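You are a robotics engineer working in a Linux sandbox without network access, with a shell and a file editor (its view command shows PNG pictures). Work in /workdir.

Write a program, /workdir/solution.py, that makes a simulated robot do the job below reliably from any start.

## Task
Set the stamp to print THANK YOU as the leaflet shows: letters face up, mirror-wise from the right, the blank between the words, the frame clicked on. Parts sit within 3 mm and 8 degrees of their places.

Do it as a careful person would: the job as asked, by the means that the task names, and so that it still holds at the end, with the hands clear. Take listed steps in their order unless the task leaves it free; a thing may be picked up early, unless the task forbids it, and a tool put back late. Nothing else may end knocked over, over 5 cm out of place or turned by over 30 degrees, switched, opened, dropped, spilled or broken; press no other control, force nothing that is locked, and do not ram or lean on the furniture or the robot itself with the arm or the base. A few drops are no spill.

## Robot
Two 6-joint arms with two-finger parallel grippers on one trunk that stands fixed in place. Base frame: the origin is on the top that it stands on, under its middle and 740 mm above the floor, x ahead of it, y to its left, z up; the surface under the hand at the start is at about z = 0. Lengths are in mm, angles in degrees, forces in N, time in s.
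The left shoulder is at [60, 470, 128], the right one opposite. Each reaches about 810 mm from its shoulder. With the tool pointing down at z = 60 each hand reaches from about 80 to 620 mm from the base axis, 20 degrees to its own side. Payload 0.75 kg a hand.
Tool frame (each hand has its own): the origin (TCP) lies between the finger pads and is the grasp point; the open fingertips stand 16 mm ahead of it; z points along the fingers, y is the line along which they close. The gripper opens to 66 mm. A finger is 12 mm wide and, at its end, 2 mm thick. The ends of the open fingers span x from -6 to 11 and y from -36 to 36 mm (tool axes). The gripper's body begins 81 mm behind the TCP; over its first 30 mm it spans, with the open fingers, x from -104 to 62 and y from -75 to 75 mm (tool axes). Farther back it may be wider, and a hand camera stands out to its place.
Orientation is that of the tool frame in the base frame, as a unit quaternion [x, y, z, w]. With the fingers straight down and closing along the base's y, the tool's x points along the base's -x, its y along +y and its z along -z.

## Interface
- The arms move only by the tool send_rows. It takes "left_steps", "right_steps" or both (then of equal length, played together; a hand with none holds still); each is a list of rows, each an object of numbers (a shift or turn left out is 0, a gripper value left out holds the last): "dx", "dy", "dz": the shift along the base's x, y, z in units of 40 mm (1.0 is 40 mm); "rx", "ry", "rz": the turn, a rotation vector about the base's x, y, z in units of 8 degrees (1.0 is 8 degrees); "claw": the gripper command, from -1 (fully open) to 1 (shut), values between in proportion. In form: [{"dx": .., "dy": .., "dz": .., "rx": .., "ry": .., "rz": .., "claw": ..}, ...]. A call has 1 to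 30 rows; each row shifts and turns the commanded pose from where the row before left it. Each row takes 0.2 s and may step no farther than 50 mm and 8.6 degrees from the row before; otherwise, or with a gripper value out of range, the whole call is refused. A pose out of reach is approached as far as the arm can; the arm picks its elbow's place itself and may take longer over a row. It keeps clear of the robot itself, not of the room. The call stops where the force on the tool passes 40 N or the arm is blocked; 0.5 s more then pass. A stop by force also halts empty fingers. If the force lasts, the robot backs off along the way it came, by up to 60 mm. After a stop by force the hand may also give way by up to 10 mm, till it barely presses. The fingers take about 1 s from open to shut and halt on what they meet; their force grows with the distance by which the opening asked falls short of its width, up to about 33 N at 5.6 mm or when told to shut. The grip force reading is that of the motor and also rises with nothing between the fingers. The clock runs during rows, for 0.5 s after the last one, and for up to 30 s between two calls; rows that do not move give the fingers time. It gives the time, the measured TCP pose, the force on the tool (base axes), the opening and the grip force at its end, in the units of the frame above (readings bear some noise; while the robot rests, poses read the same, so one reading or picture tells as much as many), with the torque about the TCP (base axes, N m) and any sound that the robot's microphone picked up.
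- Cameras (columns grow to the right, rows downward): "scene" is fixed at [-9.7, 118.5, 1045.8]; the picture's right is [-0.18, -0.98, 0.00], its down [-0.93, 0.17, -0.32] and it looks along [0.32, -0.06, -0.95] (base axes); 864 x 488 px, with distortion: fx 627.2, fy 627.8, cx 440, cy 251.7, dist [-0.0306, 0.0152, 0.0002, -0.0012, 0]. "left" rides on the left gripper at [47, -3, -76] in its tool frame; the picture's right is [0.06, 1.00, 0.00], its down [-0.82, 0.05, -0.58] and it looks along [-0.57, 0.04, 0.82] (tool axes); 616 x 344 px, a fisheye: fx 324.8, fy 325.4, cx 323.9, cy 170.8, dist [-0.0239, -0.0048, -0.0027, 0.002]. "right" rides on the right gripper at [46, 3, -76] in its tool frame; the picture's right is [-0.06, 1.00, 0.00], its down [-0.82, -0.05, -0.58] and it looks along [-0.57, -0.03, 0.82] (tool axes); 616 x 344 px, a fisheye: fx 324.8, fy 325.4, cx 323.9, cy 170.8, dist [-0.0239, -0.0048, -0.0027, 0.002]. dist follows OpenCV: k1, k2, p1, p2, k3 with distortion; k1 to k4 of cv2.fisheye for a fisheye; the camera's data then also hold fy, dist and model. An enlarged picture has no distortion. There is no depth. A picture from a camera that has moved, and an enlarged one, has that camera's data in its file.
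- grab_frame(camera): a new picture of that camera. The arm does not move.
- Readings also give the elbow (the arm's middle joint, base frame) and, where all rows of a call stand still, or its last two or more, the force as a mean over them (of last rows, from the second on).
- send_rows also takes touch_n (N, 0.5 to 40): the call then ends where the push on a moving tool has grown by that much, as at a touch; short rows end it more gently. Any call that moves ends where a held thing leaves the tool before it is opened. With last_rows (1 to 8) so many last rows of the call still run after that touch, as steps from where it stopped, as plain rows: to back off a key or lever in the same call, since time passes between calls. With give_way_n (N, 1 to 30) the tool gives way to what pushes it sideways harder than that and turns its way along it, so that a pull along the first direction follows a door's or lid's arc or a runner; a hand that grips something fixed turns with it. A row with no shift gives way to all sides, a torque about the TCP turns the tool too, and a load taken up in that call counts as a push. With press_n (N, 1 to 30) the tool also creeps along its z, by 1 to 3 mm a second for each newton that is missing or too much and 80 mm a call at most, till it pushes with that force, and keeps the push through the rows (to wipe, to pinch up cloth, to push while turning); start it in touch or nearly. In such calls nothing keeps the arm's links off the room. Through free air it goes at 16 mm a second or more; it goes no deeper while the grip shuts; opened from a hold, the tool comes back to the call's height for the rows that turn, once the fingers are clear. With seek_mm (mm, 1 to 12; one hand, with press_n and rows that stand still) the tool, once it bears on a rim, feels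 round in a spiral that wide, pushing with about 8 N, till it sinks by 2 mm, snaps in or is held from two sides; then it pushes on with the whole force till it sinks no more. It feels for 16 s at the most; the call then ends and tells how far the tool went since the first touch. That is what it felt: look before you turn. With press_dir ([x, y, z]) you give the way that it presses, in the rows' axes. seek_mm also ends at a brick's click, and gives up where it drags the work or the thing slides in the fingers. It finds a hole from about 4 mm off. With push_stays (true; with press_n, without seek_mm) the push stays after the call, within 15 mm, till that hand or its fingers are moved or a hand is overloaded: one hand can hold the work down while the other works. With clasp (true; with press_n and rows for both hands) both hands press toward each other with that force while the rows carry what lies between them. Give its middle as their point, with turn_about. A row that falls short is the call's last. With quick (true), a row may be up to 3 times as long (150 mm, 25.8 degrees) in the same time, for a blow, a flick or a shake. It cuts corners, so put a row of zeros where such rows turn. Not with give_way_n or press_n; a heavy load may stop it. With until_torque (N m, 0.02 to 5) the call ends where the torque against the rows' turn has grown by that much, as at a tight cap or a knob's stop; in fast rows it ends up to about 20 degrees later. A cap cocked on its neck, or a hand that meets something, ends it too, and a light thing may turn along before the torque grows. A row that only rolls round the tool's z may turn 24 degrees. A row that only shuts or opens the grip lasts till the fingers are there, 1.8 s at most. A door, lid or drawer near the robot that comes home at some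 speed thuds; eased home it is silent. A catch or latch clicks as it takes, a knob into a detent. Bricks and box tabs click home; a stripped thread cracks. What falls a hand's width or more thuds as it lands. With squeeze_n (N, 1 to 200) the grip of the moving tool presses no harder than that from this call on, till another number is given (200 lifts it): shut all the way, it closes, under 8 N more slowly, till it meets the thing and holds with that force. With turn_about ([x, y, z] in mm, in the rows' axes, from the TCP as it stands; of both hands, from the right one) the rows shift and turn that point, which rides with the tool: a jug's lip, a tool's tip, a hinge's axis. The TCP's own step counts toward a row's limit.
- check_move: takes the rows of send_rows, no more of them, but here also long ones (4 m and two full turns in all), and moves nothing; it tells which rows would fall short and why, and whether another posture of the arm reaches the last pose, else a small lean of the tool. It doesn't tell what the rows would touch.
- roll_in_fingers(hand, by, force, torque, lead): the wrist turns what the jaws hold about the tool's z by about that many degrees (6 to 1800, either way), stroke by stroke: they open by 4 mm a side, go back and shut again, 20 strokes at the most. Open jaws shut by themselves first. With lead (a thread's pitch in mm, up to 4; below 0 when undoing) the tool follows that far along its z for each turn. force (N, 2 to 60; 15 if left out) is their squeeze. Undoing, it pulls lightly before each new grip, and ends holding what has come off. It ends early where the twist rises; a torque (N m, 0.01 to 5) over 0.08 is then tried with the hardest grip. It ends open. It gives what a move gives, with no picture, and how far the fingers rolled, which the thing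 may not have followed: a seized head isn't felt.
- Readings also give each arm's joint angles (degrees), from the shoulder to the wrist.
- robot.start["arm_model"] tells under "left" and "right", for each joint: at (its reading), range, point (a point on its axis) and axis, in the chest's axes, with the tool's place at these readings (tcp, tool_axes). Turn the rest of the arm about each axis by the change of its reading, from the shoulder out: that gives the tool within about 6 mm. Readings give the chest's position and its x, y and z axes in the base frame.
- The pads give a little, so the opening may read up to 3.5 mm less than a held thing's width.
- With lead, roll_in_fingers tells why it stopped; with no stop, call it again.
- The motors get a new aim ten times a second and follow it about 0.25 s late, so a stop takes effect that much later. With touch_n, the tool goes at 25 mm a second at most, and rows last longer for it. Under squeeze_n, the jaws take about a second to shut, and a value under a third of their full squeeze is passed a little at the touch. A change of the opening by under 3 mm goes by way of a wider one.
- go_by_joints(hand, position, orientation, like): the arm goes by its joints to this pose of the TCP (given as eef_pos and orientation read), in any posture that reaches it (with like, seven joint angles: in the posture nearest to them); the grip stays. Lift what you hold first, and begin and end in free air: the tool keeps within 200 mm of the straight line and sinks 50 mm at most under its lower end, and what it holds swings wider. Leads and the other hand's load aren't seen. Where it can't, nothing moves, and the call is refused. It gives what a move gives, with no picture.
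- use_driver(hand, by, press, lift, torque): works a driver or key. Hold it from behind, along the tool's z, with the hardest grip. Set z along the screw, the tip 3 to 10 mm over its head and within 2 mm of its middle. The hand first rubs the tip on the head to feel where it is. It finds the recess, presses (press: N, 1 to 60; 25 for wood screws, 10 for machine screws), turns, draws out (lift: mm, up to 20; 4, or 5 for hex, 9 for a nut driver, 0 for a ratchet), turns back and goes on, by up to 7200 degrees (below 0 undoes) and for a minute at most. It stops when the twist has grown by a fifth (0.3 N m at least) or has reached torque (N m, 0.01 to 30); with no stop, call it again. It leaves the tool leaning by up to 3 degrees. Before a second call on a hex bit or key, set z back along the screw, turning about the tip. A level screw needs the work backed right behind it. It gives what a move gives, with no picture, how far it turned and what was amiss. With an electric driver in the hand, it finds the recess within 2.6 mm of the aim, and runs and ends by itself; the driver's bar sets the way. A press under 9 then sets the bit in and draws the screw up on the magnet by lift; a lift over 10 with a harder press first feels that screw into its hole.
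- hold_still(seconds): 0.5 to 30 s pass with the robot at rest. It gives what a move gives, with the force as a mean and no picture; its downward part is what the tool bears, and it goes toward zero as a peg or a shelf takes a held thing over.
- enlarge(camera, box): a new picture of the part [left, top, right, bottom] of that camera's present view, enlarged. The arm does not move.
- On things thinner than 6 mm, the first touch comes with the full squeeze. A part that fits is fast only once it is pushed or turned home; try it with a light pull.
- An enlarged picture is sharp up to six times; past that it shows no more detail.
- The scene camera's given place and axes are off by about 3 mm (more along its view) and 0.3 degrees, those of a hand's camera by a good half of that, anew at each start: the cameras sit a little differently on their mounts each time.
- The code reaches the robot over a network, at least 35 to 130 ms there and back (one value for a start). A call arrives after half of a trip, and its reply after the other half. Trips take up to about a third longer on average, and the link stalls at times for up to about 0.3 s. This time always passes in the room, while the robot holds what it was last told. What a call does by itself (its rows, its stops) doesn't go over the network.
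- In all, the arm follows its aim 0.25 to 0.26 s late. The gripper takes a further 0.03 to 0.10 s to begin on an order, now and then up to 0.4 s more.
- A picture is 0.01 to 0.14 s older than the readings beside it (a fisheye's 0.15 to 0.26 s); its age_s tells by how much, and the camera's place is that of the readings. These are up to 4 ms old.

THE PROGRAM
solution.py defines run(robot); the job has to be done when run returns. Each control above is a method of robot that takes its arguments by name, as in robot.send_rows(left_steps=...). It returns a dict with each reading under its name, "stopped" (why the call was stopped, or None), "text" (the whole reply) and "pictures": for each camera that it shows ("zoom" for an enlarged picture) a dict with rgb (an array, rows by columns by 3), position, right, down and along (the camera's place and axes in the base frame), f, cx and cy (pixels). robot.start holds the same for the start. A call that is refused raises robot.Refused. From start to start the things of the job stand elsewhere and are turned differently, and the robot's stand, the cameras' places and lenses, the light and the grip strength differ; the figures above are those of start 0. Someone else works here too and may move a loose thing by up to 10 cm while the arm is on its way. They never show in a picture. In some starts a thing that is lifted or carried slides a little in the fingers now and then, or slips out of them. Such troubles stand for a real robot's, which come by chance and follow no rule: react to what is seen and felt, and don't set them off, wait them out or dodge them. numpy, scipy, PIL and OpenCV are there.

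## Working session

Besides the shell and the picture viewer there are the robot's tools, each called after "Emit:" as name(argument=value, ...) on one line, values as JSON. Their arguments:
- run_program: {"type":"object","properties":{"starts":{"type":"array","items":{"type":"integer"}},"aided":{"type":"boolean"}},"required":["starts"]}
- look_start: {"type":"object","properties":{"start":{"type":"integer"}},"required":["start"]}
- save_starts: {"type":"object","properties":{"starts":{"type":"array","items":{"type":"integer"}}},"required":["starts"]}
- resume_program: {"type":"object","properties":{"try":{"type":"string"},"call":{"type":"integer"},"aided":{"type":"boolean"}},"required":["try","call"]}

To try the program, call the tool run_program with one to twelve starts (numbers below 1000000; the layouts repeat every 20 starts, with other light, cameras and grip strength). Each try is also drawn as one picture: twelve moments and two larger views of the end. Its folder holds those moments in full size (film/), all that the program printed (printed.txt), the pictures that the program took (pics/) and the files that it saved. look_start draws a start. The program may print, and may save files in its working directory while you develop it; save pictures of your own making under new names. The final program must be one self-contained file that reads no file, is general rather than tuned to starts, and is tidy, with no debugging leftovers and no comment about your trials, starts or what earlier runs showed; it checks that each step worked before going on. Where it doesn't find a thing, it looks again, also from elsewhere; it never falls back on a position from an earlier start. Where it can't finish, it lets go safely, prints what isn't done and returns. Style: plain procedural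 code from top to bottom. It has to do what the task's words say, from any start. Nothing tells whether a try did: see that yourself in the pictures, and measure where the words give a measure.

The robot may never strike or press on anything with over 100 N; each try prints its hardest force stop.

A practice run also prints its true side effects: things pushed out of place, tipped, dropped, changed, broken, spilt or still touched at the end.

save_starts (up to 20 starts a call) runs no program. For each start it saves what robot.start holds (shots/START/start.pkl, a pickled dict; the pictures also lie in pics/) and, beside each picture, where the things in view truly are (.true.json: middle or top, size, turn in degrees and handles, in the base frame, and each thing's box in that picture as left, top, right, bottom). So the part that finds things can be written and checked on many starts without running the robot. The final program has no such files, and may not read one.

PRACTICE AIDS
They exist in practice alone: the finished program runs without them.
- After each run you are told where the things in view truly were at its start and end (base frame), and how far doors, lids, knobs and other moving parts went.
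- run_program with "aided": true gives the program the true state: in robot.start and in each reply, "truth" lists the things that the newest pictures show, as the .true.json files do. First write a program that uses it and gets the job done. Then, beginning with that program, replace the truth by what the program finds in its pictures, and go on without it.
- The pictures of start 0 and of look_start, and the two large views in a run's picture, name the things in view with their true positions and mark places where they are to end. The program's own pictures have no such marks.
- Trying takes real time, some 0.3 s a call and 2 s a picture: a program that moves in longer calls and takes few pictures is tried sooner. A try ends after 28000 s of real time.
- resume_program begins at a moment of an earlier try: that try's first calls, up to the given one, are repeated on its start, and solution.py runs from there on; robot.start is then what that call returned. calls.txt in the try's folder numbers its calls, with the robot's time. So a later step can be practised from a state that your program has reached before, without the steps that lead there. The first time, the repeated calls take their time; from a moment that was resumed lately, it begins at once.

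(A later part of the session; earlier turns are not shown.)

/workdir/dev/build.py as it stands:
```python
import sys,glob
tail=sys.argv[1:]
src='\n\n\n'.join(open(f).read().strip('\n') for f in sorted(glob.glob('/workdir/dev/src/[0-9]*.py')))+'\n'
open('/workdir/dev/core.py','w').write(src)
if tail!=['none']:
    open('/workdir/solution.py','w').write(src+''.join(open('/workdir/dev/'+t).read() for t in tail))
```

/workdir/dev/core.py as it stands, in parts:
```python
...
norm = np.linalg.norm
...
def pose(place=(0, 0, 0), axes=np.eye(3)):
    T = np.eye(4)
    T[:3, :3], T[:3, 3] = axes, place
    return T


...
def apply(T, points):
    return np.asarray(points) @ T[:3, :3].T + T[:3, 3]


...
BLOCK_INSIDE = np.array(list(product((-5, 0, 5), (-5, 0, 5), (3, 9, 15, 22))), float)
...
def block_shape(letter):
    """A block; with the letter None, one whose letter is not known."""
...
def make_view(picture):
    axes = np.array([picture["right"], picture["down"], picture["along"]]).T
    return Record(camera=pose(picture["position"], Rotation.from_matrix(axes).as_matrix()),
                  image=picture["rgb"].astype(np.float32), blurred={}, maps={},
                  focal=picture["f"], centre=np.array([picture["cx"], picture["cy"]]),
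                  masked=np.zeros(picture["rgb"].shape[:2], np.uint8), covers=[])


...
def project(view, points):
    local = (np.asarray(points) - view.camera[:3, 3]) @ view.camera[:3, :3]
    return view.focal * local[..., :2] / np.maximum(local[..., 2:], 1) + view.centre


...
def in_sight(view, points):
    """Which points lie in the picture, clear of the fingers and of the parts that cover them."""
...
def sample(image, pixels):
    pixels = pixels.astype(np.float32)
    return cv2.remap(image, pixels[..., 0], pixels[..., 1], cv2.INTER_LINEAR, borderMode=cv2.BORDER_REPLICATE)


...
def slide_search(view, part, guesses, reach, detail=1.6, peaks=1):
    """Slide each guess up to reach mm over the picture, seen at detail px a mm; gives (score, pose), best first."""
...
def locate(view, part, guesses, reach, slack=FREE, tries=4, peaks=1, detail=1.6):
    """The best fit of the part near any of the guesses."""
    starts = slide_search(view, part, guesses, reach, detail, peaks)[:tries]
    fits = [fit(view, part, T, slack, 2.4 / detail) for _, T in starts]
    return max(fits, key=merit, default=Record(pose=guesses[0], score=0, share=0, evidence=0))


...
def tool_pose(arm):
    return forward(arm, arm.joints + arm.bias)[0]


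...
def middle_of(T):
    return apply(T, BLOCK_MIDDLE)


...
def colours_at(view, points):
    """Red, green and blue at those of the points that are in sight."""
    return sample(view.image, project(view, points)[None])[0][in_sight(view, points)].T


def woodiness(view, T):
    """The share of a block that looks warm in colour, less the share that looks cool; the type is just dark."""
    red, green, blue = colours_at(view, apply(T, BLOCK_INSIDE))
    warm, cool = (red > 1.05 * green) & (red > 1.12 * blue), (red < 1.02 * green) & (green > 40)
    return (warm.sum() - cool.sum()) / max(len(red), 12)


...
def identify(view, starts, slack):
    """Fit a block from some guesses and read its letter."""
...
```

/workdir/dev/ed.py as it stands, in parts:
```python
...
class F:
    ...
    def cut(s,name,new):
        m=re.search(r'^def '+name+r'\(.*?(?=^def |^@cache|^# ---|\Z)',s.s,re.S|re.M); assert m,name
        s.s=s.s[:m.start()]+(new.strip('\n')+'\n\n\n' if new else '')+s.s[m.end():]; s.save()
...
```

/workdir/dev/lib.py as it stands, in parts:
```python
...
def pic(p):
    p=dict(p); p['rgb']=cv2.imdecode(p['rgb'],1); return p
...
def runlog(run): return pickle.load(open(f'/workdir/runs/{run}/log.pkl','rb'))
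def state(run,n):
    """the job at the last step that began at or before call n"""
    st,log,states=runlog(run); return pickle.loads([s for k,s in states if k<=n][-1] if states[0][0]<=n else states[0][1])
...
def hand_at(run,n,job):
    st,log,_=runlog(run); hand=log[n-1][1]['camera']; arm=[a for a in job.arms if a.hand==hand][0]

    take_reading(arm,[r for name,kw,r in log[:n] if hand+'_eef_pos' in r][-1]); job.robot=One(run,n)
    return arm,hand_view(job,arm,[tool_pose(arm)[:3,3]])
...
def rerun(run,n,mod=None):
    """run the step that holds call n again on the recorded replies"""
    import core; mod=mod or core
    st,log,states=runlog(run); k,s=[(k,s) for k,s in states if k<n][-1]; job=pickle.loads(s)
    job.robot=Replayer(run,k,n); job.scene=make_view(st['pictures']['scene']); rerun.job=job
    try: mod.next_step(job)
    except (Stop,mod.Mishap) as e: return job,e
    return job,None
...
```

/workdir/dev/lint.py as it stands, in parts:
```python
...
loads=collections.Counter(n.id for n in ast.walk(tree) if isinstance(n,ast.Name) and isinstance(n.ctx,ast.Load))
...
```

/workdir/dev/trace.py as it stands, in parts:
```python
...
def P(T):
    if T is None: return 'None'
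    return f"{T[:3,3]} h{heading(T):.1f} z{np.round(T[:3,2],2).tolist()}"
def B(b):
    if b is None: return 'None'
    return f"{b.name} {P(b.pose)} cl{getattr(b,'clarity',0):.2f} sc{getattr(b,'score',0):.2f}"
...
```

```bash
cd /workdir; export OMP_NUM_THREADS=1 OPENBLAS_NUM_THREADS=1; python dev/build.py none; cat > dev/r1.py <<'E'
from lib import *
import core
run='016_start67'
orig=core.find_blocks
def fb(view,guesses,reach,slack,least=.68):
    hits=[hit for group in guesses for hit in slide_search(view,block_shape(None),group,reach,1.1,2)]
    hits.sort(key=lambda h:-h[0])
    print('find_blocks',len(guesses[0]),'best hits',[(round(s,2),round(woodiness(view,T),2)) for s,T in hits[:5]])
    r=orig(view,guesses,reach,slack,0.)
    print('  ',[(b.name,round(b.score,2),np.round(b.pose[:3,3],1),np.round(b.pose[:3,2],2)) for b in r])
    b=identify(view,[hits[0][1]],slack); print('  ident',b.name,b.score,woodiness(view,b.pose), colours_at(view,apply(b.pose,BLOCK_INSIDE)).T[::6])
    return orig(view,guesses,reach,slack,least)
core.find_blocks=fb
job,e=rerun(run,153); print(e)
st,log,_=runlog(run)
for n in (178,179,181): 
    nm,k,r=log[n-1]; print(n,nm,r['stopped'],r['text'][:900]); print(k)
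E
cd dev; python r1.py; cat src/40_motion.py
```

```text
find_blocks 1 best hits [(0.53, np.float64(0.56)), (0.31, np.float64(0.58))]
   [(None, np.float64(0.28), array([148.4, 139.4,  16. ]), array([ 1. , -0. , -0.2]))]
  ident None 0.8253911473249607 0.5 [[254.7 236.3 190.1]
 [254.9 240.8 193.2]
 [253.4 232.  184.7]
 [255.  236.3 187.5]
 [253.2 230.8 181.8]
 [254.7 234.  183.8]]
find_blocks 60 best hits [(0.53, np.float64(0.56)), (0.5, np.float64(0.72)), (0.47, np.float64(0.53)), (0.43, np.float64(0.64)), (0.43, np.float64(0.58))]
   [('blank', np.float64(0.28), array([144.4, 139.3,   3.3]), array([ 1., -0.,  0.]))]
  ident None 0.825467951460182 0.5 [[254.7 236.3 190.1]
 [254.9 240.8 193.2]
 [253.4 232.  184.7]
 [255.  236.3 187.5]
 [253.2 230.8 181.8]
 [254.7 234.  183.8]]
find_blocks 414 best hits [(0.65, np.float64(0.56)), (0.59, np.float64(0.58)), (0.58, np.float64(0.64)), (0.55, np.float64(0.81)), (0.54, np.float64(0.33))]
   [(None, np.float64(0.14), array([204.5, 138.3,   9.3]), array([-0.8,  0.1, -0.7]))]
  ident None 0.7055453931746525 0.5 [[137.1  95.6  59.7]
 [254.  235.4 184.4]
 [125.1  86.6  53.3]
 [254.5 234.5 185.2]
 [127.4  89.6  55.1]
 [251.2 229.  180. ]]
the blank is not where it was
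178 send_rows None time_s: 426.8
left_eef_pos: [187.7, -78.5, 86.0]
left_orientation: [-0.219, 0.938, -0.222, -0.149]
left_wrist_force: [-1.8, 7.2, -1.4]
left_torque: [0.0, -0.02, -0.1]
left_gripper_width: 13.1
left_grip_force: 33.1
left_joint angles: [70.1, 29.4, 0.0, 80.5, 26.5, 48.7, 82.4]
left_elbow: [127.9, 282.9, 360.1]
right_eef_pos: [279.7, -490.3, 254.5]
right_orientation: [0.001, 1.0, 0.0, -0.008]
right_wrist_force: [-0.5, 0.4, -0.1]
right_torque: [0.01, -0.03, 0.0]
right_gripper_width: 65.9
right_grip_force: 0.1
right_joint angles: [-5.2, -25.4, 0.0, 109.8, -0.1, 96.6, -5.1]
right_elbow: [-14.9, -463.0, 425.0]
left joints allow a turn about the tool's z of: [250.0, -90.0]
chest position: [0.1, -0.1, 128.0]
chest axes: [[1.0, 0.0, 0.0], [0.0, 1.0, 0.0], [0.0, 0.0, 1.0]]
{'left_steps': [{'dx': 0.0954833193102587, 'dy': -0.1230533901232512, 'dz': 0.8769586472282824, 'rx': -0.24544273431107685, 'ry': -0.18264876648263415, 'rz': -0.009019320330967051}, {'dx': -0.01894886568919816, 'dy': 0.029553417127221593, 'dz': 0.5630057018721771, 'rx': -0.008880994107363387, 'ry': 0.00859856259940422, 'rz': -0.037469066418267145}, {'dx': -0.01850408832185977, 'dy': 0.0313912611454036, 'dz': 0.5618696259621799, 'rx': -0.008040939625788807, 'ry': 0.007016719024514019, 'rz': -0.039590190758812774}, {'dx': 0.011712400537535217, 'dy': -0.2083620544701617, 'dz': -0.0008991093264455685, 'rx': 0.6054138676624791, 'ry': -0.1302095129604802, 'rz': 0.7252477383692398}, {'dx': -0.007703519292535077, 'dy': -0.19897446483532946, 'dz': 0.007992500625998388, 'rx': 0.5927478718522114, 'ry': -0.09790571230736395, 'rz': 0.7221534403649814}, {'dx': -0.01681867602969902, 'dy': -0.18619647815793527, 'dz': -0.26763358912403135, 'rx': 0.746673528859398, 'ry': 0.03430152669159587, 'rz': 0.7335882009981738},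 {'dx': -0.0065045989892041686, 'dy': -0.19866893686196718, 'dz': 0.0005981237819554508, 'rx': 0.5608194749384198, 'ry': -0.0941492001696525, 'rz': 0.7444496719749941}, {'dx': -0.005996964812460703, 'dy': -0.19857679138165593, 'dz': 4.5174368921152563e-05, 'rx': 0.5365345114191742, 'ry': -0.08155864822217163, 'rz': 0.7610691077425991}, {'dx': -0.005456084640849212, 'dy': -0.1985047380252368, 'dz': -0.000487062981710551, 'rx': 0.5119754442890522, 'ry': -0.06829016376663319, 'rz': 0.7767363307671049}, {'dx': -0.004883565175938997, 'dy': -0.19845285462467785, 'dz': -0.0009967743672454788, 'rx': 0.4871823473680374, 'ry': -0.054347189532949876, 'rz': 0.7914264329911219}, {'dx': -0.004281101213874194, 'dy': -0.19842111014133793, 'dz': -0.0014822687593749606, 'rx': 0.4621956562624357, 'ry': -0.03973524312965405, 'rz': 0.8051155044681793}, {'dx': -0.0036504723789079208, 'dy': -0.19840937044965443, 'dz': -0.0019419820272538856, 'rx': 0.43705606936022473, 'ry': -0.0244619226287376, 'rz': 0.8177806751980488}, {'dx': -0.002993541066666694, 'dy': -0.19841740523954315, 'dz': -0.0023744798911081943, 'rx': 0.41180444912296105, 'ry': -0.008536904601904448, 'rz': 0.8294001551742187}, {'dx': -0.0023122517931540186, 'dy': -0.19844489589346354, 'dz': -0.002778459737802663, 'rx': 0.3864817242019762, 'ry': 0.008028065579091697, 'rz': 0.839953272377518}, {'dx': -0.001608632143059907, 'dy': -0.19849144418317835, 'dz': -0.00315275125135841, 'rx': 0.36112879292398736, 'ry': 0.025219191319975173, 'rz': 0.8494205084517757}, {'dx': -0.0008847955039428257, 'dy': -0.19855658162582374, 'dz': -0.003496315831472785, 'rx': 0.3357864286999144, 'ry': 0.043020650357566685, 'rz': 0.8577835317989043}, {'dx': -0.0001429457589765093, 'dy': -0.19863977933503635, 'dz': -0.003808244792211468, 'rx': 0.31049518791005093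, 'ry': 0.06141462834521104, 'rz': 0.8650252278293835}, {'dx': 0.0006146159065238521, 'dy': -0.19874045820662403, 'dz': -0.004087756347008309, 'rx': 0.2852953208066784, 'ry': 0.08038136048578357, 'rz': 0.8711297260967841}, {'dx': 0.0013854819505326077, 'dy': -0.19885799928395365, 'dz': -0.004334191394480769, 'rx': 0.2602266859522193, 'ry': 0.09989918119182091, 'rz': 0.8760824240298926}, {'dx': 0.0021671270592968027, 'dy': -0.19899175416264345, 'dz': -0.004547008119486762, 'rx': 0.23532866867466556, 'ry': 0.11994458172025922, 'rz': 0.8798700069471562}, {'dx': 0.0029568942795989983, 'dy': -0.19914105531215992, 'dz': -0.004725775411906952, 'rx': 0.21064010397138347, 'ry': 0.14049227570260475, 'rz': 0.8824804639927}, {'dx': 0.0037519786207326432, 'dy': -0.1993052262182327, 'dz': -0.004870165080694022, 'rx': 0.18619920422650774, 'ry': 0.16151527247152728, 'rz': 0.8839030995636836}, {'dx': 0.00454940805347519, 'dy': -0.19948359128254972, 'dz': -0.004979942797190518, 'rx': 0.16204349202317947, 'ry': 0.18298495807251278, 'rz': 0.8841285396984904}, {'dx': 0.005346021822796132, 'dy': -0.1996754854577482, 'dz': -0.005054957636488666, 'rx': 0.1382097382278294, 'ry': 0.20487118384630162, 'rz': 0.8831487327546029}, {'dx': 0.006138445958669791, 'dy': -0.19988026364596082, 'dz': -0.005095129992118785, 'rx': 0.11473390539514966, 'ry': 0.22714236247514297, 'rz': 0.8809569435124543}, {'dx': 0.006923065805924722, 'dy': -0.20009730995147237, 'dz': -0.0051004375096624695, 'rx': 0.09165109638321163, 'ry': 0.24976557140506764, 'rz': 0.8775477395815077}, {'dx': 0.007695995291232549, 'dy': -0.20032604695322148, 'dz': -0.005070898508396482, 'rx': 0.06899550786977748, 'ry': 0.2727066635885418, 'rz': 0.872916968639219}, {'dx': 0.008453042490404527, 'dy': -0.20056594525608915, 'dz': -0.005006552120278229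, 'rx': 0.046800388207946804, 'ry': 0.29593038553679163, 'rz': 0.8670617245773274}, {'dx': 0.009189670839966625, 'dy': -0.2008165336950299, 'dz': -0.004907434050870662, 'rx': 0.02509799873100527, 'ry': 0.31940050272821174, 'rz': 0.8599803000327184}, {'dx': 0.009900955038700232, 'dy': -0.20107741070950597, 'dz': -0.00477354642377108, 'rx': 0.003919577178251345, 'ry': 0.34307993248360064, 'rz': 0.8516721220034478}]}
179 send_rows None time_s: 430.8
left_eef_pos: [194.2, -151.4, 30.1]
left_orientation: [0.689, -0.629, 0.227, 0.277]
left_wrist_force: [1.2, -0.9, 1.8]
left_torque: [0.16, 0.08, 0.01]
left_gripper_width: 13.1
left_grip_force: 33.0
left_joint angles: [73.8, 40.9, 0.0, 76.4, 31.0, 25.5, 145.2]
left_elbow: [127.1, 237.9, 316.0]
right_eef_pos: [279.7, -490.3, 254.5]
right_orientation: [0.001, 1.0, 0.0, -0.008]
right_wrist_force: [-0.1, -0.5, 0.1]
right_torque: [0.01, -0.02, -0.04]
right_gripper_width: 65.9
right_grip_force: 0.1
right_joint angles: [-5.2, -25.4, 0.0, 109.8, -0.1, 96.6, -5.1]
right_elbow: [-14.9, -463.0, 425.0]
left joints allow a turn about the tool's z of: [320.0, -30.0]
chest position: [0.1, -0.1, 128.0]
chest axes: [[1.0, 0.0, 0.0], [0.0, 1.0, 0.0], [0.0, 0.0, 1.0]]
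{'left_steps': [{'dx': 0.010581530296163776, 'dy': -0.2013482575870583, 'dz': -0.004604819562009155, 'rx': -0.016704698686003792, 'ry': 0.3669308844803038, 'rz': 0.8421376662470162}, {'dx': 0.01122553309453309, 'dy': -0.20162885450240112, 'dz': -0.004401062716696202, 'rx': -0.03674575002836193, 'ry': 0.3909150091139209, 'rz': 0.8313783448711146}, {'dx': 0.011826531044301447, 'dy': -0.201919100565145, 'dz': -0.004161899574365436, 'rx': -0.056175642447402495, 'ry': 0.4149935538862659, 'rz': 0.819396359897313}, {'dx': 0.012377438761020442, 'dy': -0.2022190394438951, 'dz': -0.0038866827121307066, 'rx': -0.07496764373688286, 'ry': 0.4391275278238932, 'rz': 0.8061945135490535}, {'dx': 0.01287041605821102, 'dy': -0.20252889255805542, 'dz': -0.0035743788122740484, 'rx': -0.09309630219456981, 'ry': 0.46327787347059446, 'rz': 0.7917759635650188}, {'dx': 0.013296744341349153, 'dy': -0.20284910230029424, 'dz': -0.003223413093623151, 'rx': -0.11053755755111375, 'ry': 0.4874056449969741, 'rz': 0.7761439090359253}, {'dx': 0.0033687024855609594, 'dy': -0.2079844682909709, 'dz': 0.002204937333586443, 'rx': -0.13443457356202793, 'ry': 0.5396774990109574, 'rz': 0.7689006726233246}, {'dx': 0.014375285615714262, 'dy': -0.20324945073192283, 'dz': -0.002602298951685711, 'rx': -0.14093485111019147, 'ry': 0.5361426490500232, 'rz': 0.741205877987021}, {'dx': 0.014559727646613396, 'dy': -0.20361429967071415, 'dz': -0.002104209077786834, 'rx': -0.15630003422596284, 'ry': 0.5599102649235866, 'rz': 0.7219895159557926}, {'dx': -0.016041485397202137, 'dy': 0.10047702788565686, 'dz': -0.6262035345475283, 'rx': 0.11414844403653016, 'ry': -0.0035244772480883717, 'rz': -0.01191163797369903}, {'dx': 0.3244661497705515, 'dy': 0.03510972912715573, 'dz': -0.2728425296441873, 'rx': -0.05026522769465739, 'ry': -0.02191574350837434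, 'rz': 0.15357848542006303}, {'dx': 0.0, 'dy': 0.0, 'dz': 0.0, 'rx': 0.0, 'ry': 0.0, 'rz': 0.0}, {'dx': -0.22386017508422498, 'dy': -0.04003277440152715, 'dz': -0.1583940314682904, 'rx': 0.014837839194092876, 'ry': 0.005517299203980552, 'rz': -0.09623875411499731}, {'dx': -0.04126686395947558, 'dy': 0.00229677955259433, 'dz': -0.1583135078239602, 'rx': 0.015147392473013168, 'ry': 0.004961407304722327, 'rz': -0.012065786477957818}, {'dx': -0.04108888057440936, 'dy': 0.0035937423618733534, 'dz': -0.15822999384120778, 'rx': 0.015437836499503829, 'ry': 0.004480244593082699, 'rz': -0.011587789866395252}, {'dx': 0.002225017981912458, 'dy': 3.0318504769866194e-06, 'dz': -0.09956327565913767, 'rx': -0.0009463988641960865, 'ry': -0.0008995278162549833, 'rz': 0.0040354579145879975}, {'dx': 0.0, 'dy': 0.0, 'dz': 0.0, 'rx': 0.0, 'ry': 0.0, 'rz': 0.0}]}
181 send_rows None time_s: 433.0
left_eef_pos: [199.8, -160.1, 29.5]
left_orientation: [0.683, -0.632, 0.23, 0.283]
left_wrist_force: [-1.1, 3.1, 8.5]
left_torque: [0.0, -0.01, 0.02]
left_gripper_width: 13.1
left_grip_force: 33.0
left_joint angles: [73.3, 42.7, 0.0, 73.5, 32.1, 26.4, 143.5]
left_elbow: [130.8, 233.0, 308.0]
right_eef_pos: [279.7, -490.3, 254.5]
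right_orientation: [0.001, 1.0, 0.0, -0.008]
right_wrist_force: [-0.1, 0.3, 0.4]
right_torque: [0.02, -0.01, -0.01]
right_gripper_width: 65.9
right_grip_force: 0.2
right_joint angles: [-5.2, -25.4, 0.0, 109.8, -0.1, 96.6, -5.1]
right_elbow: [-14.9, -463.0, 425.0]
left joints allow a turn about the tool's z of: [320.0, -30.0]
chest position: [0.1, -0.1, 128.0]
chest axes: [[1.0, 0.0, 0.0], [0.0, 1.0, 0.0], [0.0, 0.0, 1.0]]
{'left_steps': [{'dx': 0.37476160558288074, 'dy': -0.19007148308614746, 'dz': 0.39372429518436897, 'rx': -0.023078544054147918, 'ry': -0.0012672269423668592, 'rz': 0.021657737286202985}, {'dx': 0.0, 'dy': 0.0, 'dz': 0.0, 'rx': 0.0, 'ry': 0.0, 'rz': 0.0}, {'dx': -0.2376904347544233, 'dy': 0.027107369878702058, 'dz': -0.2770281627709846, 'rx': 0.06158872975353521, 'ry': 0.005374964560112745, 'rz': -0.1091338120329588}, {'dx': -0.04138645071302989, 'dy': 0.002106558446692475, 'dz': -0.1528521745546884, 'rx': 0.015516919948288284, 'ry': 0.004741420888008671, 'rz': -0.011673894529079317}, {'dx': -0.04124051148827732, 'dy': 0.0033433833514720846, 'dz': -0.15278988782996183, 'rx': 0.01580640729215597, 'ry': 0.004293877072249086, 'rz': -0.011249158727413383}, {'dx': 0.002855636524860472, 'dy': -0.00064405607134006, 'dz': -0.09378884708642872, 'rx': -0.00033378817402018065, 'ry': -0.0013080836730429944, 'rz': 0.004415082425022515}, {'dx': 0.0, 'dy': 0.0, 'dz': 0.0, 'rx': 0.0, 'ry': 0.0, 'rz': 0.0}]}
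# ---------------------------------------------------------------- moving the arms
# The joints trail their command by a sag plus or minus a slack, and their readings are off by
# a bias. Sag and slack are learnt from the readings, the bias from the hand camera.

JOINTS = [0, 1, 3, 4, 5, 6]
DOWN = np.diag([-1., 1, -1])
FULL_OPENING = 66.0
WRIST_TO_TOOL = 199.7
LONGEST_STRETCH = 597.0
CARRY_HEIGHT = 66.0
WINDUP = .45
BEARING_FORCE = 7.0


class Mishap(Exception):
    """A move was stopped, or a thing is not where it should be."""


def make_arm(start, hand):
    model = start["arm_model"][hand]
    at, limits, points, axes = (np.array(model[key], float)[JOINTS] for key in ("at", "range", "point", "axis"))
    chest = pose(start["chest position"], Rotation.from_matrix(np.transpose(start["chest axes"])).as_matrix())
    tool = pose(model["tcp"], Rotation.from_matrix(np.transpose(model["tool_axes"])).as_matrix())
    arm = Record(hand=hand, side=1 if hand == "left" else -1, at=at, limits=limits,
                 points=apply(chest, points), axes=axes / norm(axes, axis=1, keepdims=True) @ chest[:3, :3].T,
                 tool=chest @ tool, bias=np.zeros(6), doubt=None, approaches=0,
                 sag=np.array([0, -.9, -.5, 0, -.1, 0]), slack=np.array([.3, .65, .45, .1, .15, .2]),
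                 load=None, held=None, grip=None)
    take_reading(arm, start)
    arm.mount = inv(forward(arm, arm.joints)[0]) @ make_view(start["pictures"][hand]).camera
    return arm


def joint_lines(arm, joints):
    """The tool's pose at these joint angles, a point on each joint's axis, and the axes."""
    T, points, axes = np.eye(4), [], []
    for point, axis, change in zip(arm.points, arm.axes, joints - arm.at):
        points.append(apply(T, point))
        axes.append(T[:3, :3] @ axis)
        rotation = turn(axis * change)
        T = T @ pose(point - rotation @ point, rotation)
    return T @ arm.tool, np.array(points), np.array(axes)


def forward(arm, joints):
    """The tool's pose at these joint angles, and its change per degree of each joint."""
    T, points, axes = joint_lines(arm, joints)
    return T, np.c_[np.radians(np.cross(axes, T[:3, 3] - points)), axes].T


def arm_solids(arm):
    """Convex solids that enclose the arm's foot, links and hand."""
    T, points, _ = joint_lines(arm, arm.joints)
    ball = np.vstack([corners((-1, -1, -1), (1, 1, 1)) / np.sqrt(3), np.eye(3), -np.eye(3)])
    foot, shoulder, elbow = points[1] * [1, 1, 0], points[1], points[2]
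    links = (foot, shoulder, 65), (shoulder, elbow, 38), (elbow, (2 * elbow + wrist(T)) / 3, 58), (elbow, wrist(T), 38)
    hand = np.vstack([apply(T, hand_points(66)[:, :3]), wrist(T) + 45 * ball])
    return [np.vstack([a + radius * ball, b + radius * ball]) for a, b, radius in links] + [hand]


def inverse(arm, T, joints):
    for _ in range(25):
        now, slopes = forward(arm, joints)
        step = np.linalg.solve(slopes, difference(T, now))
        joints = joints + step * min(1, 25 / (abs(step).max() + 1e-9))
        if abs(step).max() < .01:
            break
    return joints


def wrist(T):
    return T[:3, 3] - WRIST_TO_TOOL * T[:3, 2]


def stretch(arm, T):
    return norm(wrist(T) - arm.points[1])


def leeway(arm, joints):
    """How far the elbow is from swinging out to where no camera looks, and the wrist from being straight."""
    return min(70 - arm.side * (joint_lines(arm, joints)[1][2] - arm.points[1])[1], 2 * (joints[4] - 10))


def posture(arm, T, margin=0):
    """The true joint angles that hold the tool at T with the elbow up, or None."""
    if stretch(arm, T) > LONGEST_STRETCH + .01:
        return None
    out = wrist(T) - arm.points[1]
    joints = np.array([-arm.side * np.degrees(np.arctan2(out[1], out[0])), 30, 60, 0, 90, 0])
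    joints[5] = -arm.side * heading(inv(forward(arm, joints)[0]) @ T)
    joints = (inverse(arm, T, joints) + 180) % 360 - 180
    inside = (abs(joints - arm.bias - arm.limits.mean(1)) < np.ptp(arm.limits, axis=1) / 2 - margin).all()
    inside &= leeway(arm, joints) > 2 * margin
    return joints if inside and norm(difference(T, forward(arm, joints)[0])) < .1 else None


def take_reading(arm, reply):
    """The joint angles are rounded more coarsely than the tool's place, which refines them."""
    joints = np.array(reply[arm.hand + "_joint angles"])[JOINTS]
    T, slopes = forward(arm, joints)
    arm.joints = joints + np.linalg.pinv(slopes[:3]) @ (reply[arm.hand + "_eef_pos"] - T[:3, 3])
    arm.opening = reply[arm.hand + "_gripper_width"]
    arm.bearing = reply[arm.hand + "_wrist_force"][2] > BEARING_FORCE


def tool_pose(arm):
    return forward(arm, arm.joints + arm.bias)[0]


def go_aside(job, arm, spot):
    """Go out of the scene camera's view by an absolute order, which makes the commanded pose known."""
    quaternion = Rotation.from_matrix(spot[:3, :3]).as_quat()
    reply = job.robot.go_by_joints(hand=arm.hand, position=spot[:3, 3].tolist(), orientation=quaternion.tolist(),
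                                   like=np.insert(arm.joints, 2, 0).tolist())
    take_reading(arm, reply)
    arm.command = spot


def home(arm):
    return pose(arm.points[1] + [220, 20 * arm.side, 130], DOWN)


def second_home(arm):
    """A pose in which the arm uncovers what it hides from the scene camera at home."""
    return pose(arm.points[1] + [150, -240 * arm.side, 130], turn(-60 * arm.side * EZ) @ DOWN)


def send(job, arm, aims, opening=None, rest=0, **options):
    """Command these poses one after the other, then rest for some rows."""
    rows = []
    for aim in aims:
        step = difference(aim, arm.command)
        count = int(max(norm(step[:3]) / 49, norm(step[3:]) / 8.4)) + 1
        rows += [step / count / [40, 40, 40, 8, 8, 8]] * count
        arm.command = aim
    rows = [dict(zip(("dx", "dy", "dz", "rx", "ry", "rz"), map(float, row))) for row in rows + [np.zeros(6)] * rest]
    if opening is not None:
        rows[0]["claw"] = float(1 - 2 * opening / FULL_OPENING)
    for first in range(0, len(rows), 30):
        reply = job.robot.send_rows(**{arm.hand + "_steps": rows[first:first + 30]}, **options)
        take_reading(arm, reply)
        job.clicked |= job.row_checked and "snap" in reply["text"]
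        if reply["stopped"]:
            arm.command = forward(arm, arm.joints)[0]
            raise Mishap(reply["stopped"])


def follow(job, arm, path, steady=False, **options):
    """Lead the joints through these true angles; in a steady move they keep the lead that they have."""
    joints, aims = arm.joints, []
    lead = inverse(arm, arm.command, joints) - joints
    for target in np.subtract(path, arm.bias):
        moving = abs(target - joints) > .02
        if not steady:
            lead = np.where(moving, arm.sag + np.sign(target - joints) * arm.slack, lead)
        joints = np.where(moving, target, joints)
        aims.append(forward(arm, joints + lead)[0])
    send(job, arm, aims, **options)


def within_reach(arm, T):
    out = wrist(T) - arm.points[1]
    return pose(out * min(0, LONGEST_STRETCH / norm(out) - 1)) @ T


def line(arm, joints, goal, stride):
    """Joint angles along the straight way from a posture to a pose nearby."""
    start, path = forward(arm, joints)[0], []
    step = difference(goal, start)
    count = int(max(norm(step[:3]) / stride, norm(step[3:]) / 6)) + 1
    for share in np.arange(1, count + 1) / count:
        joints = inverse(arm, within_reach(arm, moved(start, step * share)), joints)
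        path.append(joints)
    return path


def glide(job, arm, goal, stride=20, **options):
    follow(job, arm, line(arm, arm.joints + arm.bias, goal, stride), **options)


def approach(job, arm, goal, back, route=(), **options):
    """Come to a pose from a shift back, each joint moving one way to the end so that its slack is taken up.

    Learns by how much the joints fall short in free air, and gives the distance that is left.
    """
    route = list(route) or line(arm, arm.joints + arm.bias, pose(back) @ goal, 20)
    path = line(arm, route[-1], goal, 5)
    way = np.where(path[-1] - route[-1] > -.03, 1, -1)
    windups = np.outer(np.r_[1, np.linspace(1, 0, len(path)), 0], WINDUP * way)
    follow(job, arm, route[:-1] + list(route[-1:] * 2 + path - windups), rest=1, **options)
    left = difference(goal, tool_pose(arm))[:3]
    if arm.bearing and left[2] < -10:
        raise Mishap("something is in the way")
    if not arm.bearing:
        arm.approaches += 1
        short = np.clip(path[-1] - arm.bias - arm.joints, -.9, .9) * max(.4, 1 / arm.approaches)
        arm.sag = arm.sag + .8 * short
        arm.slack = np.clip(arm.slack + .2 * way * short, .05, 1.2)
    return norm(left)


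def go_on(job, arm, shift):
    """Carry an approach further."""
    glide(job, arm, pose(shift) @ tool_pose(arm), stride=4, steady=True, rest=1)


def sweep(arm, start, goal):
    """Joint angles between two postures: the tool goes straight and turns as the joints do."""
    a, b = forward(arm, start)[0], forward(arm, goal)[0]
    turns = [forward(arm, start + (goal - start) * share)[0] for share in np.linspace(0, 1, 5)]
    turning = sum(norm(difference(x, y)[3:]) for x, y in zip(turns, turns[1:]))
    count = int(max(norm(b[:3, 3] - a[:3, 3]) / 38, turning / 7.5)) + 1
    path = []
    for share in np.arange(1, count + 1) / count:
        joints = start + (goal - start) * share
        T = pose(a[:3, 3] + (b[:3, 3] - a[:3, 3]) * share, forward(arm, joints)[0][:3, :3])
        path.append(inverse(arm, within_reach(arm, T), joints))
    return path


def climb(arm, joints, pull):
    """Joint angles from a posture up to the carrying height, and then some way toward the open table."""
    T = forward(arm, joints)[0]
    lowest = apply(T, hand_points(30)[:, :3])[:, 2].min()
    if arm.load:
        lowest = min(lowest, apply(T @ arm.held, corners_of(arm.load.name))[:, 2].min())
    path = [joints]
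    if lowest < CARRY_HEIGHT - 3:
        T = raised(T, CARRY_HEIGHT - lowest)
        path += line(arm, joints, T, 26)
    if pull:
        toward = np.r_[(260, 200 * arm.side) - T[:2, 3], 0]
        path += line(arm, path[-1], pose(toward * min(1, pull / norm(toward))) @ T, 38)
    return path


def route_to(job, arm, goal):
    """Joint angles to a pose by way of the carrying height, turning where there is room; the other arm makes way."""
    if job.busy not in (None, arm):
        park(job, job.busy)
    job.busy, arm.approaches, end = arm, 0, posture(arm, within_reach(arm, goal))
    if end is None:
        raise Mishap("a pose is out of reach")
    walls, routes = obstacles(job, arm.load), []
    for pull in (0, 60, 120, 200):
        out, back = climb(arm, arm.joints + arm.bias, pull), climb(arm, end, pull)
        across = sweep(arm, out[-1], back[-1])
        gap = min([clearance(walls, forward(arm, joints)[0], 40) for joints in across]
                  + [leeway(arm, joints) for joints in out[1:] + across + back])
        routes.append((gap, out[1:] + across + back[-2::-1]))
        if gap > 6:
            break
    return max(routes, key=lambda route: route[0])[1]


def travel(job, arm, goal, back=None, **options):
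    """Go to a pose far off; with a shift back, end with an approach from there."""
    if back is None:
        follow(job, arm, route_to(job, arm, goal), rest=1, **options)
    else:
        approach(job, arm, goal, back, route_to(job, arm, pose(back) @ goal), **options)


def park(job, arm):
    follow(job, arm, route_to(job, arm, home(arm)), opening=None if arm.load else FULL_OPENING)
    go_aside(job, arm, home(arm))
    job.busy = None
    if arm.load:
        arm.load.pose = tool_pose(arm) @ arm.held


def hand_view(job, arm, points, margin=15):
    """An enlarged picture of the hand camera around these points, with the fingers masked."""
    lens = job.robot.start["pictures"][arm.hand]
    local = apply(inv(tool_pose(arm) @ arm.mount), points)
    aside = norm(local[:, :2], axis=1, keepdims=True) + 1e-9
    pixels = lens["f"] * np.arctan2(aside, local[:, 2:]) * local[:, :2] / aside + [lens["cx"], lens["cy"]]
    size = np.array(lens["rgb"].shape[1::-1])
    side = np.clip(np.ptp(pixels, axis=0).max() + 2 * margin * lens["f"] / np.median(local[:, 2]), 110, size[1])
    low = np.clip((pixels.min(0) + pixels.max(0) - side) / 2, 0, size - side)
    box = [int(value) for value in (*low, *(low + side))]
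    view = make_view(job.robot.enlarge(camera=arm.hand, box=box)["pictures"]["zoom"])
    view.camera = tool_pose(arm) @ arm.mount
    for side in (1, -1):
        inner = arm.opening / 2 + 1
        finger = np.vstack([corners((-2.5, inner, 16), (9.5, inner + 3, 16)),
                            corners((-19, inner + 2, -60), (28, inner + 30, -60))]) * [1, side, 1]
        outline = cv2.convexHull(project(view, apply(tool_pose(arm), finger)).astype(np.int32))
        cv2.fillConvexPoly(view.masked, outline, 1)
    return view


def calibrate_mount(job, arm):
    """Find where the hand camera truly sits from how it sees the open fingers."""
    part = fingers_shape(arm.opening)
    view, tool = hand_view(job, arm, apply(tool_pose(arm), part.edges[:, :3])), tool_pose(arm)
    view.masked[:] = 0
    guesses = [pose(depth * view.camera[:3, 2]) @ tool for depth in (-8, -4, 0, 4, 8)]
    found = locate(view, part, guesses, 4, (4, 4, 4, .05, .05, .05))
    if found.score > .5:
        arm.mount = inv(found.pose) @ view.camera


def learn_bias(arm, seen, known, spread):
    """Update the joints' bias from a part seen at one pose and known to be at another.

    Gives the part's pose as seen with the new bias.
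    """
    tool, slopes = forward(arm, arm.joints + arm.bias)
    if arm.doubt is None:
        arm.doubt = inv(slopes) @ np.diag(np.square([4, 4, 4, 3, 3, 3])) @ inv(slopes).T + .4 * np.eye(6)
    slopes[:3] += np.radians(np.cross(slopes[3:].T, seen[:3, 3] - tool[:3, 3])).T
    arm.doubt = arm.doubt + np.diag(np.square([.1, .15, .15, .3, .3, .3]))
    gain = arm.doubt @ slopes.T @ inv(slopes @ arm.doubt @ slopes.T + np.diag(np.square(spread)))
    arm.bias = arm.bias + gain @ difference(known, seen)
    arm.doubt = arm.doubt - gain @ slopes @ arm.doubt
    return tool_pose(arm) @ inv(tool) @ seen
```

```bash
cd /workdir; export OMP_NUM_THREADS=1 OPENBLAS_NUM_THREADS=1; cat dev/ed.py; for f in q1 q2 q3 q4 q5 q6; do echo "== $f"; head -c 900 dev/$f.py; echo; done
```

```text
import re
class F:
    def __init__(s,name):
        import glob
        s.p=glob.glob(f'/workdir/dev/src/{name}*')[0] if name[0].isdigit() else name; s.s=open(s.p).read()
    def rep(s,a,b):
        assert s.s.count(a)==1,(s.s.count(a),a); s.s=s.s.replace(a,b); s.save()
    def cut(s,name,new):
        m=re.search(r'^def '+name+r'\(.*?(?=^def |^@cache|^# ---|\Z)',s.s,re.S|re.M); assert m,name
        s.s=s.s[:m.start()]+(new.strip('\n')+'\n\n\n' if new else '')+s.s[m.end():]; s.save()
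    def save(s): open(s.p,'w').write(s.s.rstrip('\n')+'\n')
== q1
from lib import *
np.set_printoptions(precision=1,suppress=True,linewidth=200)
run='014_start43'
st,log,states=runlog(run)
job,e=rerun(run,205); print(e)
arm=job.arms[1]
print('bias',arm.bias,'load',arm.load and arm.load.name)
job,e=rerun(run,206); arm=job.arms[1]
cmd0=None
for n in (205,206,208,209,210,211,212):
    name,kw,r=log[n-1]
    rows=kw['right_steps']
    print(n,len(rows),r['right_eef_pos'],r['right_joint angles'],r['right_wrist_force'],r['right_gripper_width'],r['time_s'],r['stopped'])
# commanded path of 206, backwards from arm.command
job,e=rerun(run,207); arm=job.arms[1]
T=arm.command; path=[T]
for row in log[205][1]['right_steps'][::-1]:
    s=np.array([row[k] for k in('dx','dy','dz','rx','ry','rz')])*[40,40,40,8,8,8]
    T=moved(T,-s); path.append(T)
j=arm.joints
out=[]
for T in path:
    j=inverse(arm,T,j); Tt=forward(arm,j+arm.bias-arm.sag)[0]
    pts=apply(Tt,hand_po
== q2
from lib import *
import re
np.set_printoptions(precision=1,suppress=True,linewidth=200)
rows=[]
for d in sorted(glob.glob('/workdir/runs/01[34]_start*')):
    run=d.split('/')[-1]
    st,log,states=pickle.load(open(d+'/log.pkl','rb'))
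    L=open(d+'/log.txt').read().split('\n'); ctx=''
    for i,l in enumerate(L):
        m=re.match(r'\[ *(\d+) .*?\] +(.*)',l)
        if not m: continue
        n,t=int(m[1]),m[2]
        if t.startswith('move_on'): ctx='look'
        elif t.startswith('= examine_block'): ctx='grasp' if ctx=='look' else ''
        elif t.startswith('= examine_frame'): ctx='graspF'
        elif t.startswith('insert'): ctx='ins0'
        elif t.startswith('set_down'): ctx='down0'
        elif t.startswith('press_frame'): ctx='press'
        elif t.startswith('= approach'):
            e=np.array(t.split('[')[1].strip(']').split(),float); name,kw,r=log[n-1]
            hand
== q3
from lib import *
import re,os
np.set_printoptions(precision=2,suppress=True,linewidth=200)
LABEL=np.array(list(product(range(-56,57,4),(-37,-25),[-17.6])),float)
BP=np.array(list(product((-5, 0, 5), (-5, 0, 5), (3, 9, 15, 22))),float)
def warmth(view,points):
    points=points[in_sight(view,points)]
    if len(points)<8: return None
    red,_,blue=sample(view.image,project(view,points)[None])[0].T
    return np.log((red+10)/(blue+10))
H=[];S=[]
for d in sorted(glob.glob('/workdir/runs/01[45]_start*')):
    run=d.split('/')[-1]; st,log,states=runlog(run); h=[]; sc=[]
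    for f in sorted(glob.glob(d+'/o*_conf.jpg'))[:9]:
        n=int(os.path.basename(f)[1:4]); job=state(run,n); arm,v=hand_at(run,n,job)
        w=warmth(v,apply(job.holder,LABEL))
        if w is None or not job.seated: continue
        b=warmth(v,apply(job.holder@seat(job.seated[-1]),BP+[0,0,5]))
        if b is None: con
== q4
from lib import *
import core
np.set_printoptions(precision=1,suppress=True,linewidth=200)
for run in ('015_start62','014_start42'):
    st,log,states=runlog(run)
    job=pickle.loads(states[1][1]); P=[pic(x['pictures']['zoom']) for name,kw,x in log[:states[1][0]] if name=='enlarge' and kw['camera']=='scene']
    print(run,[(b.name,b.pose[:3,3].round()) for b in job.blocks if b.name is None])
    for p in P[1:]:
        v=make_view(p); v.camera=job.levelling@v.camera; hide_behind_parts(job,v)
        print([b.name for b in job.blocks if is_label(v,job.holder,b.pose)],end=' ')
    print()
for n in (83,111,131):
    job,e=rerun('015_start62',n); print(n,e,[(b.name,b.pose[:3,3].round()) for b in job.blocks if b.name is None],len(job.phantoms))
job=state('015_start60',146); b=[b for b in job.blocks if b.name is None][0]; walls=obstacles(job,b); out=[]
for arm,grip in holds(job,b,b.pose):
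   
== q5
from lib import *
import sys
np.set_printoptions(precision=1,suppress=True,linewidth=200)
rng=np.random.default_rng(int(sys.argv[1])); job=state('015_start60',146); job.blocks=[b for b in job.blocks if b.name in SPARES]; job.failures=[]
bad=0;N=int(sys.argv[2]);t=time.process_time()
for i in range(N):
    while True:
        p=np.array([rng.uniform(400,490),rng.uniform(-330,330),0]) if i%3 else np.array([rng.uniform(70,400),rng.uniform(-390,390),0])
        tilt=RESTING_TILTS[rng.integers(1,5)]; yaw=rng.uniform(0,360)
        T=lying_on(surface(job,p),pose(p)@spin(yaw*EZ)@spin(tilt)@pose(-BLOCK_MIDDLE))
        w=obstacles(job,floor=False)
        if distances(w,(p+15*EZ)[None])[0]>32 and abs(board_margin(job,p))>16 and norm(p)<540: break
    b=Record(name='Y',pose=T,clarity=1,checked=True); job.blocks.append(b)
    plan=plan_move(job,b,seats_of('Y')); job.blocks.pop()
    if plan is Non
== q6
from lib import *
np.set_printoptions(precision=1,suppress=True,linewidth=200)
job=state('015_start60',146); real=[b for b in job.blocks if b.name is None][0]; job.blocks=[b for b in job.blocks if b.name in SPARES]; job.failures=[]
cases=[real.pose]
for p,z in (((236.3,-377),(.98,-.18)),((489.9,-157),(.58,-.81))):
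    p=np.r_[p,0]; cases.append(lying_on(surface(job,p),pose(p)@spin(np.degrees(np.arctan2(z[1],z[0]))*EZ)@spin(90*EY)@pose(-BLOCK_MIDDLE)))
for T,job.dead_ends in ((cases[0],1),(cases[0],2),(cases[1],2)):
    b=Record(name='Y',pose=T,clarity=1,checked=True); job.blocks.append(b); t=time.process_time()
    plan=plan_move(job,b,seats_of('Y')); print(T[:3,3],plan and (plan.arm.hand,round(plan.cost),plan.detail.grip.width,plan.detail.grip.pose[:3,2].round(2).tolist(),plan.poses[0][:3,2].round(2).tolist(),plan.detail.rest[:3,3],plan.detail.rest[:3,2].round(2).tolist()),time.process_
```

```bash
cd /workdir; export OMP_NUM_THREADS=1 OPENBLAS_NUM_THREADS=1; cd dev; cat > r2.py <<'E'
from lib import *
import core,re,os
def new(view, points):
    red, green, blue = sample(view.image, project(view, points)[None])[0][in_sight(view, points)].T
    return np.where(red > 248, np.maximum(red, green * np.sqrt(green / (blue + 1))), red), green, blue
old=core.colours_at
rows=[]
for d in sorted(glob.glob('/workdir/runs/01[56]_start*')):
    run=d.split('/')[-1]; st,log,states=runlog(run); A=[];B=[];L=[]
    for f in sorted(glob.glob(d+'/o*_exam.jpg')):
        n=int(os.path.basename(f)[1:4]); job=state(run,n-1)
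        try: arm,v=hand_at(run,n,job)
        except Exception as e: continue
        if not job.blocks: continue
        t=tool_pose(arm); b=min(job.blocks,key=lambda b:norm(project(v,middle_of(b.pose))-308))
        found=locate(v,block_shape(None),[b.pose],25)
        if found.score<.6: continue
        core.colours_at=old; a=woodiness(v,found.pose); core.colours_at=new; bb=woodiness(v,found.pose)
        A.append(a);B.append(bb)
    # label phantoms in scene tiles
    job=pickle.loads(states[1][1]); P=[pic(x['pictures']['zoom']) for name,kw,x in log[:states[1][0]] if name=='enlarge' and kw['camera']=='scene']
    S=[]
    for p in P[2:]:
        v=make_view(p); v.camera=job.levelling@v.camera
        for b in job.blocks:
            if in_sight(v,middle_of(b.pose)[None])[0]:
                core.colours_at=old; a=woodiness(v,b.pose); core.colours_at=new; S.append((a,woodiness(v,b.pose)))
    print(run,len(A),'hand min old/new',np.round([min(A),min(B)],2),'scene',np.round(np.sort(np.array(S),0)[:2].T,2).tolist(),flush=True)
    runlog.cache_clear()
E
time python r2.py
```

```text
015_start52 9 hand min old/new [0.8 0.8] scene [[1.0, 1.0], [1.0, 1.0]]
015_start53 15 hand min old/new [0.8 0.8] scene [[1.0, 1.0], [1.0, 1.0]]
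015_start54 13 hand min old/new [0.8 0.8] scene [[0.94, 0.94], [0.94, 0.94]]
015_start55 12 hand min old/new [0.8 0.8] scene [[1.0, 1.0], [1.0, 1.0]]
015_start56 9 hand min old/new [0.8 0.8] scene [[0.89, 0.92], [0.89, 0.92]]
015_start57 11 hand min old/new [1. 1.] scene [[1.0, 1.0], [1.0, 1.0]]
015_start58 12 hand min old/new [0.8 0.8] scene [[1.0, 1.0], [1.0, 1.0]]
015_start59 13 hand min old/new [0.8 0.9] scene [[0.97, 1.0], [0.97, 1.0]]
015_start60 15 hand min old/new [0.8 0.8] scene [[0.97, 0.97], [0.97, 0.97]]
015_start61 9 hand min old/new [0.8 0.8] scene [[0.94, 0.97], [0.94, 0.97]]
015_start62 11 hand min old/new [1. 1.] scene [[0.58, 0.61], [0.58, 0.61]]
015_start63 16 hand min old/new [0.8 0.8] scene [[0.97, 1.0], [0.97, 1.0]]
016_start64 12 hand min old/new [0.9 0.9] scene [[1.0, 1.0], [1.0, 1.0]]
016_start65 10 hand min old/new [0.9 0.9] scene [[1.0, 1.0], [1.0, 1.0]]
016_start66 12 hand min old/new [0.8 0.8] scene [[0.97, 1.0], [0.97, 1.0]]
016_start67 17 hand min old/new [0.4 0.8] scene [[0.94, 0.97], [0.94, 0.97]]
016_start68 9 hand min old/new [1. 1.] scene [[0.75, 0.86], [0.97, 1.0]]
016_start69 9 hand min old/new [0.9 0.9] scene [[0.94, 0.97], [0.94, 0.97]]
016_start70 12 hand min old/new [0.9 0.9] scene [[0.97, 1.0], [0.97, 1.0]]
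016_start71 13 hand min old/new [0.8 0.8] scene [[1.0, 1.0], [1.0, 1.0]]
016_start78 14 hand min old/new [0.8 0.8] scene [[1.0, 1.0], [1.0, 1.0]]
016_start80 14 hand min old/new [0.8 0.8] scene [[1.0, 1.0], [1.0, 1.0]]
016_start82 11 hand min old/new [0.8 0.8] scene [[1.0, 1.0], [1.0, 1.0]]
016_start83 17 hand min old/new [0.8 0.8] scene [[1.0, 1.0], [1.0, 1.0]]
real	0m25.405s
user	0m24.013s
sys	0m0.974s
```

```bash
cd /workdir; export OMP_NUM_THREADS=1 OPENBLAS_NUM_THREADS=1; cd dev; python - <<'E'
from ed import F
F('50').cut('colours_at','''
def colours_at(view, points):
    """Red, green and blue at those of the points that are in sight; an overexposed red is guessed from the others."""
    red, green, blue = sample(view.image, project(view, points)[None])[0][in_sight(view, points)].T
    return np.where(red > 248, np.maximum(red, green * np.sqrt(green / (blue + 1))), red), green, blue
''')
E
cd ..; python dev/build.py none; cd dev; cat > r3.py <<'E'
from lib import *
import core
for run in ('016_start67','016_start68','015_start62','015_start59'):
    st,log,states=runlog(run); old=pickle.loads(states[1][1])
    job,e=rerun(run,states[1][0])
    print(run,e,sorted(str(b.name) for b in old.blocks),'\n     ',sorted(str(b.name) for b in job.blocks),flush=True)
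job,e=rerun('016_start67',153); print(repr(e),[(b.name,b.pose[:3,3].round(1)) for b in job.blocks if b.name in (None,'blank')])
E
time python r3.py; cd ..; cp -r dev/src dev/src_v9; python dev/build.py; python dev/lint.py; wc solution.py; grep -n -i -E "trace|debug|pickle|open\(|start [0-9]|truth|aided|trial|imwrite" solution.py
```

```text
016_start67 None ['A', 'E', 'H', 'K', 'L', 'N', 'None', 'None', 'O', 'S', 'T', 'Y'] 
      ['A', 'E', 'H', 'K', 'L', 'N', 'None', 'None', 'O', 'S', 'T', 'Y']
016_start68 None ['A', 'E', 'H', 'K', 'L', 'N', 'O', 'S', 'T', 'U', 'Y', 'blank'] 
      ['A', 'E', 'H', 'K', 'L', 'N', 'O', 'S', 'T', 'U', 'Y', 'blank']
015_start62 None ['A', 'E', 'H', 'K', 'L', 'None', 'O', 'S', 'T', 'U', 'Y', 'blank'] 
      ['A', 'E', 'H', 'K', 'L', 'None', 'O', 'S', 'T', 'U', 'Y', 'blank']
015_start59 None ['A', 'E', 'H', 'K', 'L', 'N', 'None', 'O', 'S', 'T', 'U', 'Y'] 
      ['A', 'E', 'H', 'K', 'L', 'N', 'None', 'O', 'S', 'T', 'U', 'Y']
Stop() [('blank', array([160.4, 139.2,  12. ]))]
unused local search_further part
unused local search_further T
['------------------------- poses\n\ndef pose(place=(0, 0, 0)', '-------- looking with the hands\n\ndef look_from(job, point', '------------ handling the parts\n\ndef grasp(job, arm, thin']
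triple blank [] 1874 lines
 1873 11892 89523 solution.py
real	3m27.078s
user	3m25.648s
sys	0m1.248s
```

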